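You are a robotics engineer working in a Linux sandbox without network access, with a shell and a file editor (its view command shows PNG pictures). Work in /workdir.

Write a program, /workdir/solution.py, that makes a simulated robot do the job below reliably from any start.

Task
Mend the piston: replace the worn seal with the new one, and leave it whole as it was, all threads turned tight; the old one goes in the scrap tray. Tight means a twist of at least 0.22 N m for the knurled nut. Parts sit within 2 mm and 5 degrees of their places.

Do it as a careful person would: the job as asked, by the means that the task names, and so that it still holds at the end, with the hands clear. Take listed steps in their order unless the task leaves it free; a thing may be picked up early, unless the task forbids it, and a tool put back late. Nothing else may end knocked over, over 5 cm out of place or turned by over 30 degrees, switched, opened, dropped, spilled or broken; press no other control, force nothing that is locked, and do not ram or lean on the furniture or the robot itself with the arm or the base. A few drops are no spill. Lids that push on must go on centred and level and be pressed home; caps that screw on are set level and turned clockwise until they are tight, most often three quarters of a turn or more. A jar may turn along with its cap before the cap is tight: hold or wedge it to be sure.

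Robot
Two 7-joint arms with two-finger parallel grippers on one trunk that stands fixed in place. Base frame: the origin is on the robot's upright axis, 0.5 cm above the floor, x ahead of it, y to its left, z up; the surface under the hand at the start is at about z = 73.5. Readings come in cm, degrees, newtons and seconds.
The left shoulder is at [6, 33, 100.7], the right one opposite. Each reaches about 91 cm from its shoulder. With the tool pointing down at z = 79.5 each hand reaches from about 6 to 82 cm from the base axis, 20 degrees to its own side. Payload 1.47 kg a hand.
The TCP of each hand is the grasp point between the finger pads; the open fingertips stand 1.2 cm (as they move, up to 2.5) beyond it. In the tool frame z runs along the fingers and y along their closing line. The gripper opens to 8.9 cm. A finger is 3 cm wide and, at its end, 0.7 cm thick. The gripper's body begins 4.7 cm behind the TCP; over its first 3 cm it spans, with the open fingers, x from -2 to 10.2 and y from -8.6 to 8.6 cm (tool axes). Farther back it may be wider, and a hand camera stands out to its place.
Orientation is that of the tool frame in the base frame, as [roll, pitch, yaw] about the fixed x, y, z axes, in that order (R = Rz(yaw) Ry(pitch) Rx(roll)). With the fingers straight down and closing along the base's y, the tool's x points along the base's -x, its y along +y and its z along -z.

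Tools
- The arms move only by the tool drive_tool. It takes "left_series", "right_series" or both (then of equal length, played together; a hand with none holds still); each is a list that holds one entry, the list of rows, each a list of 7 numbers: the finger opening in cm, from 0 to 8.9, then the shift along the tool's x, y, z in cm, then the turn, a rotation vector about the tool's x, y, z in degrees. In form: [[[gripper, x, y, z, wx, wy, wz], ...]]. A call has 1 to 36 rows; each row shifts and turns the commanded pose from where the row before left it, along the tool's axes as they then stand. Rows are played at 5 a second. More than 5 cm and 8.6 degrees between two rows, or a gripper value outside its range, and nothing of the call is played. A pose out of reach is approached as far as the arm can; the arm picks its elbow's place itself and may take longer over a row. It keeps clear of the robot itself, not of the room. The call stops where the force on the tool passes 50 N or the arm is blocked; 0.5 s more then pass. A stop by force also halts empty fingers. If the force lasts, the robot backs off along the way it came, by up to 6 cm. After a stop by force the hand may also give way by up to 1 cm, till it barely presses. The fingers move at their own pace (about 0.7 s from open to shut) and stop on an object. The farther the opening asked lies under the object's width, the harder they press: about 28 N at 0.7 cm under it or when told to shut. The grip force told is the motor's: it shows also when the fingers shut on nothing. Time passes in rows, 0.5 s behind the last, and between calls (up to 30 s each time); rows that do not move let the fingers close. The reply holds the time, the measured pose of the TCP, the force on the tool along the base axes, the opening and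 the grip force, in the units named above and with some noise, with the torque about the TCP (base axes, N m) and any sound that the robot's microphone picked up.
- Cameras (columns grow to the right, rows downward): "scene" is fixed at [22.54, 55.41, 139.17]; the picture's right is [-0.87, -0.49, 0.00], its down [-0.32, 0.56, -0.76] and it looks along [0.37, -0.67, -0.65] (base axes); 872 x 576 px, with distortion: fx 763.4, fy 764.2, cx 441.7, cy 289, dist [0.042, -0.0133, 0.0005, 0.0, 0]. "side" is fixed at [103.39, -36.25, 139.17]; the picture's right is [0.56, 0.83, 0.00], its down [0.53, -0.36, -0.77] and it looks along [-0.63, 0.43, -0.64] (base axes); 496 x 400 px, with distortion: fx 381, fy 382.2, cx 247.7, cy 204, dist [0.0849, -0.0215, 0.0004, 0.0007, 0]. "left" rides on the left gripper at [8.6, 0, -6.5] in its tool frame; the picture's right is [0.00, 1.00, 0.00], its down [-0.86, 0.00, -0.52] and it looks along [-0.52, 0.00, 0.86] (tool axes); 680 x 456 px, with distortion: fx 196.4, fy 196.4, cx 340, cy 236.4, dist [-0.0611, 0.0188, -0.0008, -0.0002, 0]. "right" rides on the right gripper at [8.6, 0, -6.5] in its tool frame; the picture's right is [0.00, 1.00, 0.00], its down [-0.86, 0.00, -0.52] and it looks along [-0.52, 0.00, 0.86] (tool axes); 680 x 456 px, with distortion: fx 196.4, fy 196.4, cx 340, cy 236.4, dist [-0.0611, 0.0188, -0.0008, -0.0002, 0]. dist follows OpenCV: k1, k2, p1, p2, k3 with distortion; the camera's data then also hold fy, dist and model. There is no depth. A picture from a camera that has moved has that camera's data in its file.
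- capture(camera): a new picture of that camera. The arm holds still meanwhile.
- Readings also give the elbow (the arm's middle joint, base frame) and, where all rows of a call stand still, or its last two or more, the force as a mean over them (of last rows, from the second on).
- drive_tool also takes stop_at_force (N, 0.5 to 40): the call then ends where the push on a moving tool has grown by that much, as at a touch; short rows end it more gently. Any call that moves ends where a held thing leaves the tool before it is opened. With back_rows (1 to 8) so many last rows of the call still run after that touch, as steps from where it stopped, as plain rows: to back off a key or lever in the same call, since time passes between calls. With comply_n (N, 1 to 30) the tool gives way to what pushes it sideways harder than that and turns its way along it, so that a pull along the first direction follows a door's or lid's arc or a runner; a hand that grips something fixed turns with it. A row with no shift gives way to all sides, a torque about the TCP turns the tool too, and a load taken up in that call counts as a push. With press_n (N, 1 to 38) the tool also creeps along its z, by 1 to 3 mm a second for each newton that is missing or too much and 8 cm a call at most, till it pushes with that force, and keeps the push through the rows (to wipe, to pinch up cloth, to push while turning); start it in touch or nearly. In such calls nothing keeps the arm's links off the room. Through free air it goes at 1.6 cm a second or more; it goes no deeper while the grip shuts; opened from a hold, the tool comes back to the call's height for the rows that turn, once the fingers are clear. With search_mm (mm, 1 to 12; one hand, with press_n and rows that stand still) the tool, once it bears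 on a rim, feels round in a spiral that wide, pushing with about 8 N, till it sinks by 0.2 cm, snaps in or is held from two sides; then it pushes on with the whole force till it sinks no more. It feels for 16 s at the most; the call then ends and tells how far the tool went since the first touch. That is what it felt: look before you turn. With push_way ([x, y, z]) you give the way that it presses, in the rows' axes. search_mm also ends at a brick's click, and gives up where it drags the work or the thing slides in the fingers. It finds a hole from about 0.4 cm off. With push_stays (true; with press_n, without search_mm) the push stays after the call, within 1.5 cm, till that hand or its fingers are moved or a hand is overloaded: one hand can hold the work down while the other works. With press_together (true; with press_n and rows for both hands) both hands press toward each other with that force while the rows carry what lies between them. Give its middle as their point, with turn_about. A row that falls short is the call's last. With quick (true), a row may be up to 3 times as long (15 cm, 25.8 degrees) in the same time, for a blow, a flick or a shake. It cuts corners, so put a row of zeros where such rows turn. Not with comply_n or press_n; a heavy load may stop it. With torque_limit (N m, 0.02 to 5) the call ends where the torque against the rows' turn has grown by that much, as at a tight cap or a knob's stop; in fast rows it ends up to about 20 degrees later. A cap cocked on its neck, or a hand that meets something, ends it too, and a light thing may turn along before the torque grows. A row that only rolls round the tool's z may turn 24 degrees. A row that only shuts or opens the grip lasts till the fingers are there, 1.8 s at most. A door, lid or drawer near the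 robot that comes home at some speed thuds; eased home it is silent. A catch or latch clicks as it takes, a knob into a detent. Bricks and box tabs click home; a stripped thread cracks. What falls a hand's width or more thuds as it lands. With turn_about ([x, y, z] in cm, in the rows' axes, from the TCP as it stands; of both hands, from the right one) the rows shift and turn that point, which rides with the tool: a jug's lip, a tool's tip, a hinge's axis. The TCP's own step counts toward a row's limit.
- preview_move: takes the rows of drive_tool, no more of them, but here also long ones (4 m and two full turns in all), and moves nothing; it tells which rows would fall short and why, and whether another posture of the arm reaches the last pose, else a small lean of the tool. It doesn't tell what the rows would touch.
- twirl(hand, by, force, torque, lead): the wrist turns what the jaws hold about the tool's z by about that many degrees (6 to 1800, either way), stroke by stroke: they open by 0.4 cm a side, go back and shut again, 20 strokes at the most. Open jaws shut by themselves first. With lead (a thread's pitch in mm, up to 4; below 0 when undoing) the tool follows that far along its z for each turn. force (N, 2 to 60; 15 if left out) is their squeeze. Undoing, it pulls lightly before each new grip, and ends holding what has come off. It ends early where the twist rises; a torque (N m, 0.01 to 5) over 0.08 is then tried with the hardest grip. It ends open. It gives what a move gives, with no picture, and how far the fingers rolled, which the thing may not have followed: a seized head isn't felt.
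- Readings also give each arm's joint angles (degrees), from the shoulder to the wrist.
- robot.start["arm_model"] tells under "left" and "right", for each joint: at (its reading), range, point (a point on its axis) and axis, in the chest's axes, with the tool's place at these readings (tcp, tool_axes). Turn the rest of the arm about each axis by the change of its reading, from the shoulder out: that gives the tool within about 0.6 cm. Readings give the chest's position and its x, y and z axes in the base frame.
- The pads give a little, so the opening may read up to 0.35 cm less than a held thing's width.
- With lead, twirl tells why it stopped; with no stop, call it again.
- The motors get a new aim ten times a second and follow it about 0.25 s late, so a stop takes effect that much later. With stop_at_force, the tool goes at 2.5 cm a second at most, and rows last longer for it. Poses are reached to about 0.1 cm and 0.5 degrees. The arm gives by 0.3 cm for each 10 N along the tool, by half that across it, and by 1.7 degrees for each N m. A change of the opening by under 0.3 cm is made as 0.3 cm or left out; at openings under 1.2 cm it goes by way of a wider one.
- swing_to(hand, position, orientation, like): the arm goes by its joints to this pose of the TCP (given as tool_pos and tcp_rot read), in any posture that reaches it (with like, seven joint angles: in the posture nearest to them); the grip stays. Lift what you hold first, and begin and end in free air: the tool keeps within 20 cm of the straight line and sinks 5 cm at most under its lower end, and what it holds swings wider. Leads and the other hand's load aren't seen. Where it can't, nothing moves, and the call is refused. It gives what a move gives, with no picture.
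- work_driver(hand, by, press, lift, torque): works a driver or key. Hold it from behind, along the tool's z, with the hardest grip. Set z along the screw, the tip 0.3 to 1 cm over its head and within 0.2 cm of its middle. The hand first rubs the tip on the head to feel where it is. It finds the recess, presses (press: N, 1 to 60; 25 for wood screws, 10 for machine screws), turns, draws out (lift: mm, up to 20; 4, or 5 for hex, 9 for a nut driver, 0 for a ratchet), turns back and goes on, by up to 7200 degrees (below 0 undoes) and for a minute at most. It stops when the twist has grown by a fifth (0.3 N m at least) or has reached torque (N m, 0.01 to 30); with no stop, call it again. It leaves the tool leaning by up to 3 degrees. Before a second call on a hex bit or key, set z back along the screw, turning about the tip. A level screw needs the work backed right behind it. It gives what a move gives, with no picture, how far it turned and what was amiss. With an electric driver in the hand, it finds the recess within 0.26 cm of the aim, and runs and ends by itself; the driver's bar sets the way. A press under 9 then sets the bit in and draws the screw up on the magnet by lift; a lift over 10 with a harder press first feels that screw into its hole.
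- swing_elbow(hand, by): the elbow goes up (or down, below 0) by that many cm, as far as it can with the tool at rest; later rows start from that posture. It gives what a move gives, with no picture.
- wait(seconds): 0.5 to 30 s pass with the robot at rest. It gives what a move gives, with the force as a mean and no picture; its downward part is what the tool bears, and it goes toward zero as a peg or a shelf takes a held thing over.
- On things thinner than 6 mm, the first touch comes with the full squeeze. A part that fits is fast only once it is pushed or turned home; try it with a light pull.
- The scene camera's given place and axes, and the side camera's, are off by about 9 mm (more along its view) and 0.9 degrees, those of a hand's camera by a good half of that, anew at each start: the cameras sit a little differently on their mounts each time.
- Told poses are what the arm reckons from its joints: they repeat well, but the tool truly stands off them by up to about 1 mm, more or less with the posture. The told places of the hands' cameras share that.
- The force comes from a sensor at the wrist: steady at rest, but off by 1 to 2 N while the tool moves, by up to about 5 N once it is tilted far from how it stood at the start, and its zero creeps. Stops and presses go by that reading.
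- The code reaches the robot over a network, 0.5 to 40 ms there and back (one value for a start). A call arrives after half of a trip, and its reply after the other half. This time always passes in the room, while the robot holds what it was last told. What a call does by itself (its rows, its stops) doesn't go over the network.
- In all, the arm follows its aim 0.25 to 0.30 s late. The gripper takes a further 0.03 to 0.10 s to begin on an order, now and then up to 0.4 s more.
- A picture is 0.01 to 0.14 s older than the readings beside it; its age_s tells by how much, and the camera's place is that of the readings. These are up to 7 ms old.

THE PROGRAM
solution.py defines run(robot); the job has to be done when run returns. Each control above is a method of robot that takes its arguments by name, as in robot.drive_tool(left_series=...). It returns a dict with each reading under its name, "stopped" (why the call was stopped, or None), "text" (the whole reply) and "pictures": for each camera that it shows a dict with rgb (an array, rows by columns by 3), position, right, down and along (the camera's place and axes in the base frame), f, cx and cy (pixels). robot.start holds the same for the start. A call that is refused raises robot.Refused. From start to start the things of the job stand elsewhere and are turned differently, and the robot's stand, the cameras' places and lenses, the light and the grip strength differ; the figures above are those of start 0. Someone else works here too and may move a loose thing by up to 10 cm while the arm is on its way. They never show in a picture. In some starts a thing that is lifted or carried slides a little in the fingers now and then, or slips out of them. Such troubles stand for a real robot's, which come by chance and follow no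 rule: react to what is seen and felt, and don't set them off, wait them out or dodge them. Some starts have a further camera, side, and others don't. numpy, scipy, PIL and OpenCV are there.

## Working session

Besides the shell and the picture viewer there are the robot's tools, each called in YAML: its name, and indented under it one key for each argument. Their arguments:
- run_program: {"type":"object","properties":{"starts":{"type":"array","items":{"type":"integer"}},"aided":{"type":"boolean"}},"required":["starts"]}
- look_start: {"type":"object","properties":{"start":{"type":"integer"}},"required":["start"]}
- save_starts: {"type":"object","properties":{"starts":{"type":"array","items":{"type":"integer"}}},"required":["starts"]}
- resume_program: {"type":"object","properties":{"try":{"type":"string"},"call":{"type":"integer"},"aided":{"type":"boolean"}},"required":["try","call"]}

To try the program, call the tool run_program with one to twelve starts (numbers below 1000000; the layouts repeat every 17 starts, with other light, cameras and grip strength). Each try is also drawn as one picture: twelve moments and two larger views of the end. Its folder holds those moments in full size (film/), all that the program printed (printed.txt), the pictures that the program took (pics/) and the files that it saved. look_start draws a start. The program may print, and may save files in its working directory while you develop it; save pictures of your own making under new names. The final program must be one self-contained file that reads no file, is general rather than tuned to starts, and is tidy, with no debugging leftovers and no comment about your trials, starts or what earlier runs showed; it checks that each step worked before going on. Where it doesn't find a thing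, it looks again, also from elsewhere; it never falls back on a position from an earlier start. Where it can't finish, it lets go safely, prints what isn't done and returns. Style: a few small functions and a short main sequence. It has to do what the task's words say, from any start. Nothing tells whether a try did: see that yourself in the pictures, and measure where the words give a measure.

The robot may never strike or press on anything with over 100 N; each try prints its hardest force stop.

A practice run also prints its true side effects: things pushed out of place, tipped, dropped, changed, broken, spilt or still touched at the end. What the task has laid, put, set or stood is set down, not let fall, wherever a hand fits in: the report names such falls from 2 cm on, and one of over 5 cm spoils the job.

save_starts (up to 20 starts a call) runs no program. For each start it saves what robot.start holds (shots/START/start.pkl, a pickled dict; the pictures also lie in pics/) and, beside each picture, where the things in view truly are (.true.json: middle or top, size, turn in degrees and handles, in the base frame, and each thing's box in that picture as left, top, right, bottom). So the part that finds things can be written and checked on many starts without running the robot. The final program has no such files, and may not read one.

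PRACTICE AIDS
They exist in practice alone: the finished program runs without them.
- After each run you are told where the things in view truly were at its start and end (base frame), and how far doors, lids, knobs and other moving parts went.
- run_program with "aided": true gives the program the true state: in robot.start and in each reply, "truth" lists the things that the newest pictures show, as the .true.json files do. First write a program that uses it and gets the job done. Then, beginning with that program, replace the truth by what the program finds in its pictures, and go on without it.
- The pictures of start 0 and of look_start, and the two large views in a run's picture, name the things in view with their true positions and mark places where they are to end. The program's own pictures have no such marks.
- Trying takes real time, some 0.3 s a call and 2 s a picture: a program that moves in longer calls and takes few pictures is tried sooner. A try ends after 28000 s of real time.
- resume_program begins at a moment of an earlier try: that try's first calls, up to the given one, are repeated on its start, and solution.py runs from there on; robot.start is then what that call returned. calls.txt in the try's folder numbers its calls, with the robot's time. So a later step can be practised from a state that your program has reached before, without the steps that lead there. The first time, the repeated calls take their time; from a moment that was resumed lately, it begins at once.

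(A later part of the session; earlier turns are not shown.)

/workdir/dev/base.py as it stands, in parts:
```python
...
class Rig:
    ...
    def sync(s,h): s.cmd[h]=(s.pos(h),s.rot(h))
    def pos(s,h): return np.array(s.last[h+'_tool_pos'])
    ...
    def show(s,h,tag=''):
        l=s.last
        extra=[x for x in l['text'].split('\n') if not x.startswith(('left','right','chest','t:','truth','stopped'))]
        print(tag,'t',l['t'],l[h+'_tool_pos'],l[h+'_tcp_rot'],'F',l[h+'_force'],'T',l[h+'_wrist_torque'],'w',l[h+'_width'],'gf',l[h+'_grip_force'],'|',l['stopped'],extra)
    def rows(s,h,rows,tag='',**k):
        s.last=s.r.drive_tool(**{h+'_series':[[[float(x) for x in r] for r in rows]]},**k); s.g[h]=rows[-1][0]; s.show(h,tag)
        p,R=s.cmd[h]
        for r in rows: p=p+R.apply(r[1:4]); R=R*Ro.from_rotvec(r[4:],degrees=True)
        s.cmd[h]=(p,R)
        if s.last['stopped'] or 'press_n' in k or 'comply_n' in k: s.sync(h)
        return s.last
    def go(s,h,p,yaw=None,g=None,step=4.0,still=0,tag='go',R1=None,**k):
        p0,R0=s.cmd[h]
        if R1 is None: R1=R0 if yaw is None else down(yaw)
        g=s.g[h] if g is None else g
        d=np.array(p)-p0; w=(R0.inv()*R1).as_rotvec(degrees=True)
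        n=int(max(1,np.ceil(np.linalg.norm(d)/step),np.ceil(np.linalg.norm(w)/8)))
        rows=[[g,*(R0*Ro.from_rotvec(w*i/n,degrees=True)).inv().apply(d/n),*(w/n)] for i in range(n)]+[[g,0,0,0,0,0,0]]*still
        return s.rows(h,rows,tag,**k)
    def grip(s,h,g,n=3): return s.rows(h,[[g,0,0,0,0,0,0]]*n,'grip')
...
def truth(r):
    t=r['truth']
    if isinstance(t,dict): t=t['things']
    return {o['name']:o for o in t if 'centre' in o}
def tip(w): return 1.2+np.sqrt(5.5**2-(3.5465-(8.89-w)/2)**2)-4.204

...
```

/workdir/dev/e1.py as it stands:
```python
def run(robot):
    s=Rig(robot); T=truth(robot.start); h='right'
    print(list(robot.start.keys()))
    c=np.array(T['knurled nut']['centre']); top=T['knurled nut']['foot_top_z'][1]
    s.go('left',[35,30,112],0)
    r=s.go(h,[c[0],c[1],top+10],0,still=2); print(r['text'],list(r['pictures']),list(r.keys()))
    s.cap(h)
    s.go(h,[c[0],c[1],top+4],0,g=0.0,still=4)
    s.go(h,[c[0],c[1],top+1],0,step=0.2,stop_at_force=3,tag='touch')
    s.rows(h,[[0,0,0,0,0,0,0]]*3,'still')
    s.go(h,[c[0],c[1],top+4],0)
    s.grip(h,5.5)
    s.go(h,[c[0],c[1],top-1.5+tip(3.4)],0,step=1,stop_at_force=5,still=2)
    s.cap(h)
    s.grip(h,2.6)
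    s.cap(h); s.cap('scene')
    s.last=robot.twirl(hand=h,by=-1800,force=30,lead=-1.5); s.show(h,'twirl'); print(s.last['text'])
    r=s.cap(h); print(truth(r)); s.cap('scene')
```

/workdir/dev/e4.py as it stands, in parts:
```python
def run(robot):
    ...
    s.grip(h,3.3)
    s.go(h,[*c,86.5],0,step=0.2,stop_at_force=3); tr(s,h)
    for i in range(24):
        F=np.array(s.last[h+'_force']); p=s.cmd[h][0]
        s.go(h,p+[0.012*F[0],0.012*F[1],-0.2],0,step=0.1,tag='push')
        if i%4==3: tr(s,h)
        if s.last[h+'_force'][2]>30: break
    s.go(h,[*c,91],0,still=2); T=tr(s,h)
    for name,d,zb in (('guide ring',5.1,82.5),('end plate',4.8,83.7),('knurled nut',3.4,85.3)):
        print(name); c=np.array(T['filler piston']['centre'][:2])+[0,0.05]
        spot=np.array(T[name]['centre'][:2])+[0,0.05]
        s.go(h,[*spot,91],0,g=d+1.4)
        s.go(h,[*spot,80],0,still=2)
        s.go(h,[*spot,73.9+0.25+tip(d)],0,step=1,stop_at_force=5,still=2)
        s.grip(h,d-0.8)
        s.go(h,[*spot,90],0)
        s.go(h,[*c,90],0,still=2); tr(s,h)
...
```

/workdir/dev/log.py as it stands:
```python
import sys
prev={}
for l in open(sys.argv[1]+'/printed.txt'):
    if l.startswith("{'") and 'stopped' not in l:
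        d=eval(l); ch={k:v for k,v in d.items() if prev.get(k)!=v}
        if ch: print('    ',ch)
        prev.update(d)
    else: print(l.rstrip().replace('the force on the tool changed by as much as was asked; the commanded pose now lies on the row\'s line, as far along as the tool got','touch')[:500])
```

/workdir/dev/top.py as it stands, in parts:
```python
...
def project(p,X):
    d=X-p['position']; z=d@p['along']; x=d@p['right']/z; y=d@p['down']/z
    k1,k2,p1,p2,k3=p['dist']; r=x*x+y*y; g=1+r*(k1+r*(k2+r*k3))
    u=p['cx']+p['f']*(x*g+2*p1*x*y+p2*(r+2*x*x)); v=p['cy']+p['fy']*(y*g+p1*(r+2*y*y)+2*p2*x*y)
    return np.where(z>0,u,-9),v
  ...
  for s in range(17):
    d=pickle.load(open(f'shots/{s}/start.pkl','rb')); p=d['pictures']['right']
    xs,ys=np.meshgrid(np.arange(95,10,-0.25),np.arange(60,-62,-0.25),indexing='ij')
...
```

```bash
cd /workdir; python3 dev/log.py runs/006_start0 | sed 's/| None \[\]//' | cut -c1-170
```

```text
plate
play[0.5, 0, 0] t 158.2 [55.87, 5.0, 86.47] [179.9, -0.3, -180.0] F [-6.7, -1.2, 0.5] T [-0.04, 0.18, -0.02] w 4.75 gf 26.9 
play[-0.5, 0, 0] t 160.5 [55.69, 4.91, 86.61] [179.6, 0.7, 179.7] F [9.0, 4.7, -3.8] T [0.02, -0.15, 0.0] w 4.75 gf 27.7 
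play[0, 0, 0] t 162.2 [55.85, 4.91, 86.54] [179.8, 0.1, 179.8] F [-0.5, 0.8, -1.0] T [-0.04, 0.04, -0.01] w 4.75 gf 27.7 
play[0, 0.5, 0] t 164.0 [55.85, 5.06, 86.51] [-179.7, 0.0, 179.7] F [-3.5, -5.5, 0.6] T [-0.19, 0.06, 0.01] w 4.75 gf 27.9 
play[0, -0.5, 0] t 166.3 [55.77, 4.89, 86.61] [179.3, 0.3, -180.0] F [3.3, 8.2, -2.9] T [0.05, -0.01, -0.02] w 4.75 gf 28.0 
play[0, 0, 0] t 168.1 [55.85, 4.92, 86.54] [179.8, 0.1, 179.8] F [-0.6, 0.6, -1.4] T [-0.05, 0.04, -0.01] w 4.75 gf 27.0 
go t 170.4 [55.81, 4.94, 91.05] [179.8, 0.2, 179.8] F [0.1, 0.5, -1.1] T [-0.08, 0.01, -0.03] w 4.75 gf 27.2 
go t 171.9 [41.99, 5.03, 90.97] [179.8, 0.2, 179.8] F [-0.1, 0.3, -1.3] T [-0.05, -0.02, -0.02] w 4.75 gf 27.6 
go t 173.3 [41.99, 5.17, 78.0] [179.8, 0.2, 179.9] F [0.1, 0.5, -1.0] T [-0.07, 0.01, -0.02] w 4.75 gf 28.2 
go t 176.3 [42.08, 5.09, 76.13] [179.9, 0.2, 179.8] F [0.0, 0.2, 0.2] T [-0.05, 0.0, -0.02] w 4.75 gf 27.5 | stopped in row 12 (right hand): touch []
grip t 177.7 [42.08, 5.09, 76.13] [179.9, 0.2, 179.8] F [0.1, 0.1, 0.4] T [-0.02, 0.01, -0.01] w 6.21 gf 0.1 
     {'filler piston': ([55.8, 4.9, 79.5], -83.0, 0), 'seal': ([58.2, -18.9, 74.5], -94.0, 0), 'guide ring': ([55.8, 4.9, 83.1], -83.0, 0), 'end plate': ([42.1, 5.0, 74.0
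go t 179.1 [41.9, 4.98, 91.01] [179.9, 0.1, 179.9] F [-0.4, 0.2, -0.5] T [-0.06, -0.06, -0.02] w 6.21 gf 0.3 
ring
go t 180.4 [55.79, 4.91, 91.01] [179.9, -0.1, 180.0] F [-0.5, 0.4, 0.5] T [-0.04, -0.07, -0.02] w 6.48 gf 0.0 
go t 183.8 [55.77, 4.89, 84.95] [179.9, 0.0, 179.9] F [0.0, 0.4, 0.3] T [-0.07, 0.0, -0.02] w 6.48 gf 0.0 
grip t 185.6 [55.75, 4.93, 84.97] [179.9, 0.0, 179.9] F [0.1, 0.7, 0.3] T [-0.06, 0.01, -0.02] w 5.05 gf 27.1 
go t 186.4 [55.75, 4.92, 85.18] [179.9, 0.0, 179.9] F [-0.2, 0.5, -0.4] T [-0.06, -0.03, -0.02] w 5.05 gf 27.3 
play[0.5, 0, 0] t 188.1 [55.83, 4.97, 85.11] [180.0, -0.4, 180.0] F [-7.4, -2.0, 1.2] T [-0.11, 0.16, -0.02] w 5.05 gf 27.9 
play[-0.5, 0, 0] t 190.5 [55.71, 4.92, 85.15] [179.6, 0.5, 179.7] F [7.9, 4.8, -3.3] T [-0.02, -0.09, -0.03] w 5.05 gf 27.1 
play[0, 0, 0] t 192.2 [55.73, 4.93, 85.16] [179.9, 0.0, 179.9] F [0.3, 0.7, -0.1] T [-0.06, 0.01, -0.02] w 5.05 gf 27.7 
play[0, 0.5, 0] t 194.0 [55.79, 5.01, 85.12] [-179.8, -0.1, 179.8] F [-1.9, -5.0, 1.2] T [-0.14, 0.08, -0.01] w 5.05 gf 27.4 
play[0, -0.5, 0] t 196.3 [55.73, 4.91, 85.19] [179.4, 0.2, -179.9] F [3.0, 7.3, -3.0] T [0.07, -0.05, -0.02] w 5.05 gf 27.3 
play[0, 0, 0] t 198.1 [55.75, 4.92, 85.08] [179.9, 0.0, 179.9] F [0.5, 0.6, -0.4] T [-0.04, 0.06, -0.02] w 5.05 gf 27.0 
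go t 201.0 [55.74, 4.92, 91.08] [179.9, 0.0, 179.9] F [0.0, 0.4, -0.1] T [-0.07, 0.0, -0.01] w 5.05 gf 26.8 
go t 202.5 [41.97, -3.0, 91.0] [179.9, 0.1, 179.9] F [0.6, 0.2, 0.4] T [-0.03, 0.08, -0.02] w 5.05 gf 26.8 
go t 204.0 [41.93, -2.97, 77.96] [179.9, 0.0, 179.9] F [-0.1, -0.1, -0.1] T [0.01, -0.02, -0.02] w 5.05 gf 27.3 
go t 207.2 [41.94, -2.98, 75.95] [179.9, 0.0, 179.9] F [-0.1, 0.3, 0.5] T [-0.06, -0.01, -0.02] w 5.05 gf 27.9 | stopped in row 13 (right hand): touch []
grip t 208.5 [41.94, -2.98, 75.95] [179.9, 0.0, 179.9] F [-0.2, 0.2, 0.1] T [-0.04, -0.02, -0.01] w 6.45 gf 0.0 
     {'guide ring': ([41.9, -3.0, 74.1], -83.0, 0)}
go t 209.9 [42.02, -3.03, 90.99] [179.9, 0.0, -180.0] F [-0.1, -0.2, -0.2] T [0.01, -0.03, -0.01] w 6.45 gf 0.1 
worn
go t 212.0 [55.83, 4.92, 91.05] [-180.0, -0.1, -180.0] F [-0.1, 0.2, -0.1] T [-0.04, -0.02, -0.01] w 6.45 gf 0.0 
go t 216.6 [55.87, 4.92, 83.78] [-180.0, -0.1, -180.0] F [0.1, 0.4, 0.2] T [-0.07, 0.02, -0.01] w 6.45 gf 0.1 
grip t 218.5 [55.87, 4.95, 83.79] [179.9, -0.1, -180.0] F [0.0, 0.2, 0.5] T [0.09, 0.03, -0.01] w 5.16 gf 27.5 
pull t 219.6 [55.87, 4.95, 83.79] [179.9, -0.1, -180.0] F [1.1, 1.3, -2.2] T [-0.11, 0.01, -0.01] w 5.16 gf 27.3 
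pull t 220.6 [55.87, 4.95, 83.79] [-180.0, -0.1, -180.0] F [-1.4, -0.3, -6.3] T [0.07, 0.0, -0.01] w 5.16 gf 27.5 
pull t 221.5 [55.88, 4.95, 83.8] [180.0, -0.2, 180.0] F [-2.4, -0.8, -9.1] T [-0.02, 0.04, -0.03] w 5.16 gf 28.0 
pull t 222.4 [55.88, 4.95, 83.82] [180.0, -0.2, 180.0] F [-0.9, 0.5, -13.7] T [-0.06, 0.03, -0.02] w 5.16 gf 27.1 
pull t 223.4 [55.92, 4.98, 83.97] [-179.8, -0.3, 180.0] F [-2.1, -1.9, -13.5] T [-0.07, -0.01, -0.03] w 5.16 gf 27.0 
     {'worn seal': ([55.8, 4.9, 82.1], -83.0, 0)}
pull t 224.4 [55.92, 5.02, 84.06] [-179.9, -0.2, 180.0] F [-0.4, -2.1, -14.2] T [-0.06, -0.01, -0.02] w 5.16 gf 27.4 
     {'worn seal': ([55.8, 4.9, 82.2], -83.0, 0)}
pull t 225.4 [55.9, 5.02, 84.15] [-179.9, -0.3, 180.0] F [-1.9, -2.0, -15.8] T [-0.08, -0.03, -0.02] w 5.16 gf 27.3 
     {'worn seal': ([55.8, 4.9, 82.3], -83.0, 0)}
pull t 226.4 [55.91, 5.01, 84.28] [-179.9, -0.3, -179.9] F [-1.9, -1.9, -16.2] T [-0.11, -0.04, -0.02] w 5.16 gf 27.4 
     {'worn seal': ([55.8, 4.9, 82.4], -83.0, 0)}
pull t 227.4 [55.91, 5.02, 84.43] [-179.9, -0.4, -179.9] F [-1.9, -2.2, -16.6] T [-0.1, 0.0, 0.0] w 5.16 gf 27.4 
     {'worn seal': ([55.8, 4.9, 82.6], -83.0, 0)}
pull t 228.4 [55.93, 5.04, 84.57] [-179.9, -0.3, -179.9] F [-2.1, -2.4, -16.5] T [-0.07, -0.04, -0.02] w 5.16 gf 27.5 
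     {'worn seal': ([55.8, 4.9, 82.7], -83.0, 0)}
pull t 229.4 [55.92, 5.03, 84.7] [-179.9, -0.3, -179.9] F [-2.2, -2.5, -16.7] T [-0.06, -0.05, -0.01] w 5.16 gf 26.9 
     {'worn seal': ([55.8, 4.9, 82.9], -83.0, 0)}
pull t 230.3 [55.94, 5.05, 84.87] [-179.8, -0.4, -179.9] F [-3.1, -2.9, -15.8] T [-0.11, 0.0, -0.01] w 5.16 gf 27.6 
     {'worn seal': ([55.8, 5.0, 83.0], -83.0, 0)}
pull t 231.3 [55.94, 5.07, 85.11] [-179.9, -0.3, -179.9] F [-1.6, -2.1, -16.1] T [-0.09, 0.01, 0.0] w 5.16 gf 27.4 
     {'worn seal': ([55.8, 5.0, 83.2], -83.0, 0)}
pull t 232.3 [55.94, 5.05, 85.3] [-179.9, -0.4, -179.9] F [-2.2, -0.9, -15.9] T [-0.11, -0.01, -0.02] w 5.16 gf 27.8 
     {'worn seal': ([55.8, 5.0, 83.4], -82.0, 0)}
pull t 233.3 [55.95, 5.06, 85.32] [-179.8, -0.5, -179.9] F [-3.7, -2.0, -15.8] T [-0.1, -0.01, -0.02] w 5.16 gf 27.4 
     {'worn seal': ([55.8, 5.0, 83.5], -82.0, 0)}
pull t 234.3 [56.32, 5.51, 87.14] [179.4, 0.6, -179.9] F [1.6, 1.0, 0.5] T [-0.15, 0.23, -0.01] w 5.16 gf 0.2 
     {'worn seal': ([56.2, 5.4, 85.1], -83.0, 1)}
go t 236.9 [55.91, 4.96, 91.09] [179.9, -0.1, -180.0] F [0.1, 0.7, 0.1] T [-0.11, 0.02, -0.02] w 5.16 gf 27.9 
go t 238.6 [41.09, 13.0, 91.1] [179.9, -0.1, -180.0] F [-0.4, 0.5, 0.0] T [-0.09, -0.05, -0.02] w 5.16 gf 27.6 
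go t 240.0 [41.05, 13.04, 78.19] [179.9, 0.0, -180.0] F [0.4, 0.7, 0.0] T [-0.1, 0.05, -0.02] w 5.16 gf 27.1 
go t 243.2 [41.05, 13.05, 75.97] [179.9, -0.1, -180.0] F [0.4, 0.3, 0.0] T [-0.05, 0.03, -0.02] w 5.16 gf 27.7 | stopped in row 13 (right hand): touch []
grip t 244.6 [41.05, 13.05, 75.97] [179.9, -0.1, -180.0] F [0.2, 0.3, 0.0] T [-0.06, 0.03, -0.01] w 6.56 gf 0.0 
     {'worn seal': ([40.9, 13.0, 74.1], -83.0, 0)}
go t 246.1 [41.03, 12.99, 91.07] [179.9, 0.0, -180.0] F [0.0, 0.3, 0.2] T [-0.05, -0.01, -0.02] w 6.56 gf 0.2 
go t 248.7 [58.36, -18.74, 91.16] [179.8, 0.0, -179.9] F [-0.6, 0.7, 0.5] T [-0.1, -0.08, -0.03] w 6.56 gf 0.0 
go t 250.3 [58.35, -18.82, 80.04] [179.9, 0.0, -180.0] F [-0.2, 0.1, -0.1] T [-0.03, -0.03, -0.02] w 6.56 gf 0.0 
go t 252.7 [58.31, -18.79, 76.31] [179.9, -0.1, -180.0] F [0.2, 0.5, 0.2] T [-0.09, 0.02, -0.01] w 6.56 gf 0.0 
grip t 254.0 [58.31, -18.79, 76.33] [179.9, -0.1, -180.0] F [0.1, 0.4, 0.9] T [-0.07, 0.0, -0.01] w 5.08 gf 2.9 
grip t 255.4 [58.31, -18.79, 76.36] [179.9, -0.1, -180.0] F [0.0, 0.5, 1.0] T [-0.1, 0.03, -0.02] w 4.89 gf 10.0 
grip t 257.3 [58.3, -18.79, 76.4] [179.9, -0.1, -180.0] F [-0.4, 0.3, 2.8] T [-0.1, 0.02, -0.01] w 4.67 gf 19.2 
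grip t 258.5 [58.3, -18.79, 76.41] [179.9, -0.1, -180.0] F [0.2, 0.6, 0.8] T [-0.11, -0.01, 0.0] w 4.56 gf 24.6 
grip t 260.2 [58.29, -18.79, 76.38] [179.9, -0.1, -180.0] F [0.1, 0.5, 0.3] T [-0.08, -0.02, -0.02] w 4.81 gf 14.0 
go t 261.6 [58.3, -18.81, 90.06] [-179.8, -0.1, -180.0] F [-0.2, 0.4, -0.5] T [-0.07, -0.02, -0.02] w 4.81 gf 14.0 
go t 263.8 [55.84, 5.02, 90.02] [-179.9, 0.0, -179.9] F [-0.1, 0.4, -0.2] T [-0.08, -0.02, -0.02] w 4.81 gf 14.0 
     {'seal': ([55.8, 4.9, 88.2], -94.0, 0)}
go t 269.2 [55.89, 5.02, 85.77] [-179.9, -0.1, -179.9] F [0.3, 0.5, 0.3] T [-0.06, 0.0, -0.02] w 5.21 gf 27.7 | stopped in row 24 (right hand): touch []
     {'seal': ([55.9, 5.0, 84.0], -94.0, 0)}
go t 270.0 [55.89, 5.02, 86.09] [-179.9, 0.0, -179.9] F [-0.1, 0.4, 0.1] T [-0.07, -0.01, -0.02] w 5.21 gf 28.1 
play[0.5, 0, 0] t 271.7 [56.35, 5.05, 86.06] [-179.9, -0.1, -179.9] F [-0.2, 0.4, 0.0] T [-0.08, -0.03, -0.03] w 5.21 gf 28.3 
play[-0.5, 0, 0] t 274.1 [55.41, 5.06, 86.1] [-179.9, -0.1, -179.9] F [-0.1, 0.4, -0.4] T [-0.07, 0.0, -0.02] w 5.21 gf 27.8 
play[0, 0, 0] t 275.8 [55.84, 5.03, 86.08] [-179.9, -0.1, -179.9] F [-0.4, 0.8, -0.2] T [-0.13, -0.06, -0.02] w 5.21 gf 27.5 
play[0, 0.5, 0] t 277.6 [55.91, 5.54, 86.08] [-179.9, -0.1, -179.9] F [0.0, 0.3, -0.2] T [-0.05, 0.0, -0.02] w 5.21 gf 27.8 
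play[0, -0.5, 0] t 279.9 [55.93, 4.49, 86.1] [-179.9, -0.1, -180.0] F [-0.2, 0.8, 0.0] T [-0.14, -0.02, -0.02] w 5.21 gf 27.8 
play[0, 0, 0] t 281.7 [55.89, 5.03, 86.09] [-179.9, -0.1, -179.9] F [-0.2, 0.5, 0.0] T [-0.09, -0.04, -0.02] w 5.21 gf 27.3 
push t 282.8 [55.89, 5.02, 85.86] [-179.9, -0.1, -179.9] F [0.0, 0.4, -0.1] T [-0.07, 0.0, -0.02] w 5.21 gf 28.2 
push t 284.0 [55.91, 5.04, 85.82] [-179.9, 0.0, -179.9] F [-0.3, -0.2, 2.1] T [-0.04, 0.01, -0.02] w 5.21 gf 28.2 
push t 285.2 [55.91, 5.04, 85.81] [-179.9, -0.1, -179.9] F [-1.6, -1.3, 5.6] T [-0.07, 0.06, 0.0] w 5.21 gf 27.7 
push t 286.3 [55.91, 5.05, 85.81] [-179.8, -0.1, -179.9] F [-2.6, -2.2, 8.7] T [-0.16, 0.12, 0.0] w 5.21 gf 28.5 
push t 287.5 [55.89, 5.04, 85.79] [-179.9, 0.0, -180.0] F [-2.1, -2.2, 10.9] T [-0.17, 0.14, -0.01] w 5.21 gf 27.8 
push t 288.7 [55.88, 5.04, 85.73] [-179.8, 0.1, -179.9] F [-2.9, -3.0, 13.3] T [-0.25, 0.17, 0.0] w 5.21 gf 28.2 
     {'seal': ([55.8, 5.0, 83.9], -94.0, 1)}
push t 289.9 [55.81, 5.03, 85.09] [-180.0, 0.1, -179.9] F [-1.4, 0.1, 7.1] T [-0.1, 0.0, -0.02] w 5.21 gf 28.4 
push t 291.0 [55.84, 5.05, 84.98] [179.9, 0.2, -179.9] F [-1.4, 0.1, 8.0] T [-0.09, -0.01, -0.02] w 5.21 gf 27.9 
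     {'seal': ([55.8, 5.0, 83.2], -94.0, 3)}
push t 292.2 [55.81, 5.04, 84.81] [179.9, 0.3, 180.0] F [0.1, -0.5, 8.6] T [-0.04, -0.03, -0.01] w 5.21 gf 28.3 
push t 293.3 [55.81, 5.05, 84.62] [179.8, 0.3, -179.9] F [-0.4, 0.4, 7.9] T [-0.04, -0.06, -0.01] w 5.21 gf 28.0 
     {'seal': ([55.8, 5.0, 82.9], -94.0, 3)}
push t 294.5 [55.82, 5.04, 84.41] [179.9, 0.3, 180.0] F [0.2, -0.6, 8.4] T [-0.09, 0.03, -0.01] w 5.21 gf 27.7 
push t 295.7 [55.8, 5.05, 84.2] [179.8, 0.3, 180.0] F [0.0, 0.6, 8.0] T [-0.08, 0.01, -0.02] w 5.21 gf 27.9 
     {'seal': ([55.8, 5.0, 82.4], -94.0, 3)}
push t 296.9 [55.81, 5.03, 84.0] [179.8, 0.3, 180.0] F [0.2, 0.8, 8.0] T [-0.08, 0.01, -0.02] w 5.21 gf 27.6 
push t 298.0 [55.81, 5.04, 83.82] [179.9, 0.3, 180.0] F [-0.7, -0.1, 10.0] T [-0.11, -0.03, -0.04] w 5.21 gf 27.7 
     {'seal': ([55.8, 5.0, 82.1], -94.0, 3)}
push t 299.2 [55.81, 5.04, 83.81] [179.9, 0.5, 180.0] F [-2.2, -1.2, 13.0] T [-0.13, -0.06, -0.05] w 5.21 gf 27.7 
push t 300.4 [55.81, 5.07, 83.7] [179.9, 0.5, 179.9] F [-2.8, -2.8, 14.6] T [-0.16, -0.07, -0.03] w 5.21 gf 28.2 
     {'seal': ([55.8, 5.0, 81.9], -94.0, 0)}
push t 301.6 [55.82, 5.06, 83.68] [179.9, 0.4, 180.0] F [-4.4, -3.5, 17.9] T [0.05, -0.02, 0.0] w 5.21 gf 27.2 
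push t 302.7 [55.82, 5.06, 83.67] [179.8, 0.5, 180.0] F [-3.0, -2.3, 18.9] T [-0.05, -0.05, 0.07] w 5.21 gf 27.7 
push t 303.9 [55.82, 5.06, 83.66] [179.8, 0.5, 180.0] F [-4.7, -3.8, 23.0] T [-0.35, 0.08, 0.01] w 5.21 gf 27.9 
push t 305.1 [55.82, 5.06, 83.66] [179.8, 0.6, 180.0] F [-4.3, -3.8, 25.3] T [-0.31, 0.12, 0.04] w 5.21 gf 27.3 
push t 306.2 [55.82, 5.04, 83.62] [179.6, 0.9, -179.9] F [-3.6, -3.8, 27.0] T [-0.23, 0.07, 0.06] w 5.21 gf 28.1 
push t 307.4 [55.83, 5.05, 83.55] [179.5, 1.0, -179.9] F [-1.9, -2.9, 27.7] T [-0.18, 0.07, 0.07] w 5.21 gf 28.6 
push t 308.6 [55.83, 5.05, 83.38] [179.4, 1.0, -179.9] F [-2.7, -2.4, 28.4] T [-0.11, 0.09, 0.08] w 5.16 gf 27.9 
push t 309.7 [55.84, 5.03, 83.25] [179.4, 1.1, -179.9] F [-1.3, -1.0, 27.7] T [-0.15, 0.0, 0.07] w 5.16 gf 28.3 
push t 310.9 [55.86, 5.05, 83.04] [179.4, 1.2, -179.9] F [-1.1, -2.3, 28.8] T [-0.15, 0.02, 0.07] w 5.16 gf 27.8 
push t 312.1 [55.88, 5.06, 82.84] [179.3, 1.2, -179.9] F [-1.8, -1.3, 28.8] T [-0.15, 0.0, 0.06] w 5.16 gf 28.2 
push t 313.3 [55.88, 5.05, 82.68] [179.2, 1.3, -179.9] F [-0.4, -0.2, 29.1] T [-0.16, 0.02, 0.07] w 5.16 gf 28.0 
push t 314.4 [55.87, 5.06, 82.48] [179.2, 1.3, -179.9] F [-0.4, -0.5, 29.0] T [-0.13, 0.03, 0.06] w 5.16 gf 28.3 
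push t 315.6 [55.87, 5.06, 82.26] [179.2, 1.3, -179.9] F [-0.3, -0.5, 29.2] T [-0.12, 0.04, 0.07] w 5.16 gf 27.7 
push t 316.8 [55.88, 5.06, 82.03] [179.3, 1.2, -179.8] F [-0.4, -0.2, 29.1] T [-0.14, 0.05, 0.08] w 5.16 gf 27.7 
grip t 319.0 [55.89, 5.06, 82.04] [179.3, 1.2, -179.9] F [0.1, 0.3, 0.6] T [-0.06, 0.02, -0.02] w 6.51 gf 0.0 
go t 320.6 [55.74, 4.91, 90.69] [-180.0, -0.1, -179.8] F [0.3, 0.2, 0.1] T [-0.04, 0.04, -0.02] w 6.51 gf 0.0 
```

```bash
cd /workdir; df -h . | tail -1; cat > dev/e6.py <<'EOF'
import cv2
SH={'left':np.array([6,33.]),'right':np.array([6,-33.])}
LOG=[]
def project(p,X):
    d=X-p['position']; z=d@p['along']; x=d@p['right']/z; y=d@p['down']/z
    k1,k2,p1,p2,k3=p['dist']; r=x*x+y*y; g=1+r*(k1+r*(k2+r*k3))
    u=p['cx']+p['f']*(x*g+2*p1*x*y+p2*(r+2*x*x)); v=p['cy']+p['fy']*(y*g+p1*(r+2*y*y)+2*p2*x*y)
    return np.where(z>0,u,-9),v
def look(s,h,tag):
    r=s.r.capture(camera=h); p=dict(r['pictures'][h]); p['rgb']=cv2.imencode('.png',p['rgb'])[1]
    d=truth(r); s.T.update(d)
    LOG.append(dict(tag=tag,h=h,pic=p,read={k:v for k,v in s.last.items() if k not in('pictures','truth','text')},cap={k:v for k,v in r.items() if k not in('pictures','truth')},truth=dict(s.T)))
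    print({k:(o['centre'],o['yaw'],o['tilt']) for k,o in d.items() if 'leaf' not in k})
def yaw_at(h,p):
    d=np.array(p[:2])-SH[h]; az=np.degrees(np.arctan2(d[1],d[0]))
    return min(az-35,0) if h=='right' else max(az+35,0)
def spots(s,h,c,z0):
    p=s.r.start['pictures'][h]
    xs,ys=np.meshgrid(np.arange(15,80,0.25),np.arange(-60,60,0.25),indexing='ij')
    u,v=project(p,np.dstack([xs,ys,xs*0+z0]))
    im=cv2.GaussianBlur(cv2.remap(p['rgb'],u.astype('f4'),v.astype('f4'),1).astype('f4'),(0,0),1)
    S=im.sum(2)+1; wood=((im[...,1]-im[...,2])/S>0.06)&((im[...,0]-im[...,1])/S<0.2)&((im[...,0]-im[...,1])/S>0.03)
    free=cv2.distanceTransform(wood.astype('u1'),cv2.DIST_L2,5)*0.25
    dc=np.hypot(xs-c[0],ys-c[1]); ok=(free>5)&(dc>13.5)&(np.hypot(xs-SH[h][0],ys-SH[h][1])<66)&(xs<c[0]); out=[]
    for i in range(4):
        k=np.argmin(np.where(ok,dc,999)); q=np.array([xs.flat[k],ys.flat[k]]); out.append(q); ok&=np.hypot(xs-q[0],ys-q[1])>9
    return out
D={'knurled nut':3.4,'end plate':4.8,'guide ring':5.1,'worn seal':5.2,'seal':5.2}
SEAT={'knurled nut':11.2,'end plate':10.2,'guide ring':9.0,'worn seal':7.8,'seal':7.8}
def run(robot):
    s=Rig(robot); s.T=truth(robot.start)
    try: job(s,robot)
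    finally: pickle.dump(LOG,open('log.pkl','wb'))
def job(s,robot):
    T=s.T; z0=T['filler piston']['foot_top_z'][0]; Z=z0+16
    C=lambda n='filler piston':np.array(T[n]['centre'][:2])
    dist=lambda h,p:np.linalg.norm(p-SH[h])
    h='right' if dist('right',C())<66 else 'left'; o='left' if h=='right' else 'right'
    def park(k):
        sg=1 if k=='left' else -1
        s.go(k,[*s.pos(k)[:2],max(s.pos(k)[2],z0+22)])
        s.last=robot.swing_to(hand=k,position=[36,sg*33,z0+32],orientation=[180,0,180+sg*40],like=[0,-15,0,110,0,85,-140]); s.show(k,'swing'); s.sync(k); print(s.last[k+'_joint angles'])
    park(o); park(h)
    sp=spots(s,h,C(),z0); print(h,sp)
    c=C(); y0=yaw_at(h,c); sg=1 if h=='left' else -1
    u=(SH[h]-c)/dist(h,c)
    for back,dz,dy in((8,28,0),(3,19,-15),(3,19,70),(14,17,30),(3,19,0)):
        s.go(h,[*(c+u*back),z0+dz],y0+sg*dy,still=3); look(s,h,'cal')
    def over(k,p,z=Z,g=None,tag=None):
        s.go(k,[*s.cmd[k][0][:2],max(Z,z)],g=g,step=2) if s.cmd[k][0][2]<Z-0.5 and np.linalg.norm(p-s.cmd[k][0][:2])>2 else None
        s.go(k,[*p,max(z,s.cmd[k][0][2]) if z<Z else z],yaw_at(k,p),g=g,still=2)
        if abs(s.cmd[k][0][2]-z)>0.3: s.go(k,[*p,z],still=2)
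        if tag: look(s,k,tag)
    def put(k,n,p,zf=0):
        over(k,p,z0+zf+6,tag='carry '+n)
        s.go(k,[*p,z0+zf+1.5],step=0.3,stop_at_force=3); s.grip(k,D[n]+1.4)
        s.go(k,[*p,z0+7],yaw_at(k,p),still=2); look(s,k,'lying '+n)
    def pick(k,n):
        for i in range(3):
            p=C(n); over(k,p,z0+7,g=D[n]+1.4,tag='lying '+n)
            if np.linalg.norm(p-C(n))<0.3: break
            print('MOVED',n)
        s.go(k,[*p,T[n]['foot_top_z'][0]+0.15+tip(D[n])],step=1,stop_at_force=5,still=1); s.grip(k,D[n]-0.8); look(s,k,'picked '+n)
    def take(k,n):
        for i in range(3):
            p=C(); over(k,p,g=D[n]+1.4,z=Z+(n=='knurled nut'),tag='stack '+n)
            if np.linalg.norm(p-C())<0.3: break
            print('MOVED piston')
        s.go(k,[*p,z0+SEAT[n]+0.22+tip(D[n])],step=1,stop_at_force=5,still=1); s.grip(k,D[n]-0.8); look(s,k,'taken '+n)
    for i,n in enumerate(('knurled nut','end plate','guide ring','worn seal')):
        print('##',n); take(h,n)
        if i==0:
            for j in range(4):
                s.last=robot.twirl(hand=h,by=-1800,force=40,lead=-1.5); s.show(h,'twirl')
                if s.last['stopped']: break
            s.sync(h)
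        if i==3:
            for j in range(25):
                F=np.array(s.last[h+'_force']); p=s.cmd[h][0]
                s.go(h,p+[0.025*F[0],0.025*F[1],0.25],step=0.2,tag='pull')
                if j>2 and s.last[h+'_force'][2]>-2: break
            s.sync(h)
        s.go(h,[*s.pos(h)[:2],Z],step=0.5,stop_at_force=30,still=2); look(s,h,'lifted '+n)
        if i<3: put(h,n,sp[i])
        elif dist(h,C('scrap tray'))<69: put(h,n,C('scrap tray'),0.4)
        else:
            put(h,n,sp[3]); park(h); pick(o,n); put(o,n,C('scrap tray'),0.4); park(o)
    if dist(h,C('seal'))>69:
        park(h); pick(o,'seal'); put(o,'seal',sp[3]); park(o)
    for n in ('seal','guide ring','end plate','knurled nut'):
        print('##',n); pick(h,n)
        over(h,C(),tag='above '+n); c=C()
        zs=z0+SEAT[n]+0.15+tip(D[n])
        s.go(h,[*c,zs-0.3],step=0.25,stop_at_force=3); look(s,h,'touch '+n)
        if s.pos(h)[2]>zs+0.2:
            a=np.arange(25)*np.pi/4; r=np.r_[np.linspace(0,0.25,9),np.full(12,.25),np.linspace(.2,0,4)]
            P=np.c_[r*np.cos(a),r*np.sin(a)]; dP=np.diff(P,axis=0)
            s.rows(h,[[s.g[h],*d,0,0,0,0] for d in dP],'wiggle',press_n=3); look(s,h,'wiggled '+n)
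        if n=='seal':
            for j in range(20):
                F=np.array(s.last[h+'_force']); p=s.cmd[h][0]
                s.go(h,p+[0.025*F[0],0.025*F[1],-0.25],step=0.2,tag='push')
                if s.last[h+'_force'][2]>20: break
        if n=='knurled nut':
            for j in range(4):
                s.last=robot.twirl(hand=h,by=1800,force=30,lead=1.5,torque=0.3); s.show(h,'twirl'); look(s,h,'twirled')
                if s.last['stopped']: break
            s.sync(h); s.g[h]=5
            s.rows(h,[[5,0,0,0,0,0,-10]]*3); s.grip(h,0)
            for i in range(8):
                s.rows(h,[[0,0,0,0,0,0,0.5]]*2,'turn')
                if abs(s.last[h+'_wrist_torque'][2])>0.45: break
        s.grip(h,D[n]+1.4); s.sync(h)
        s.go(h,[*c,Z+1],step=1,still=2); look(s,h,'done '+n)
EOF
cat dev/base.py dev/e6.py > solution.py
```

```text
/dev/vda        252G  1.7G   80G   2% /
```

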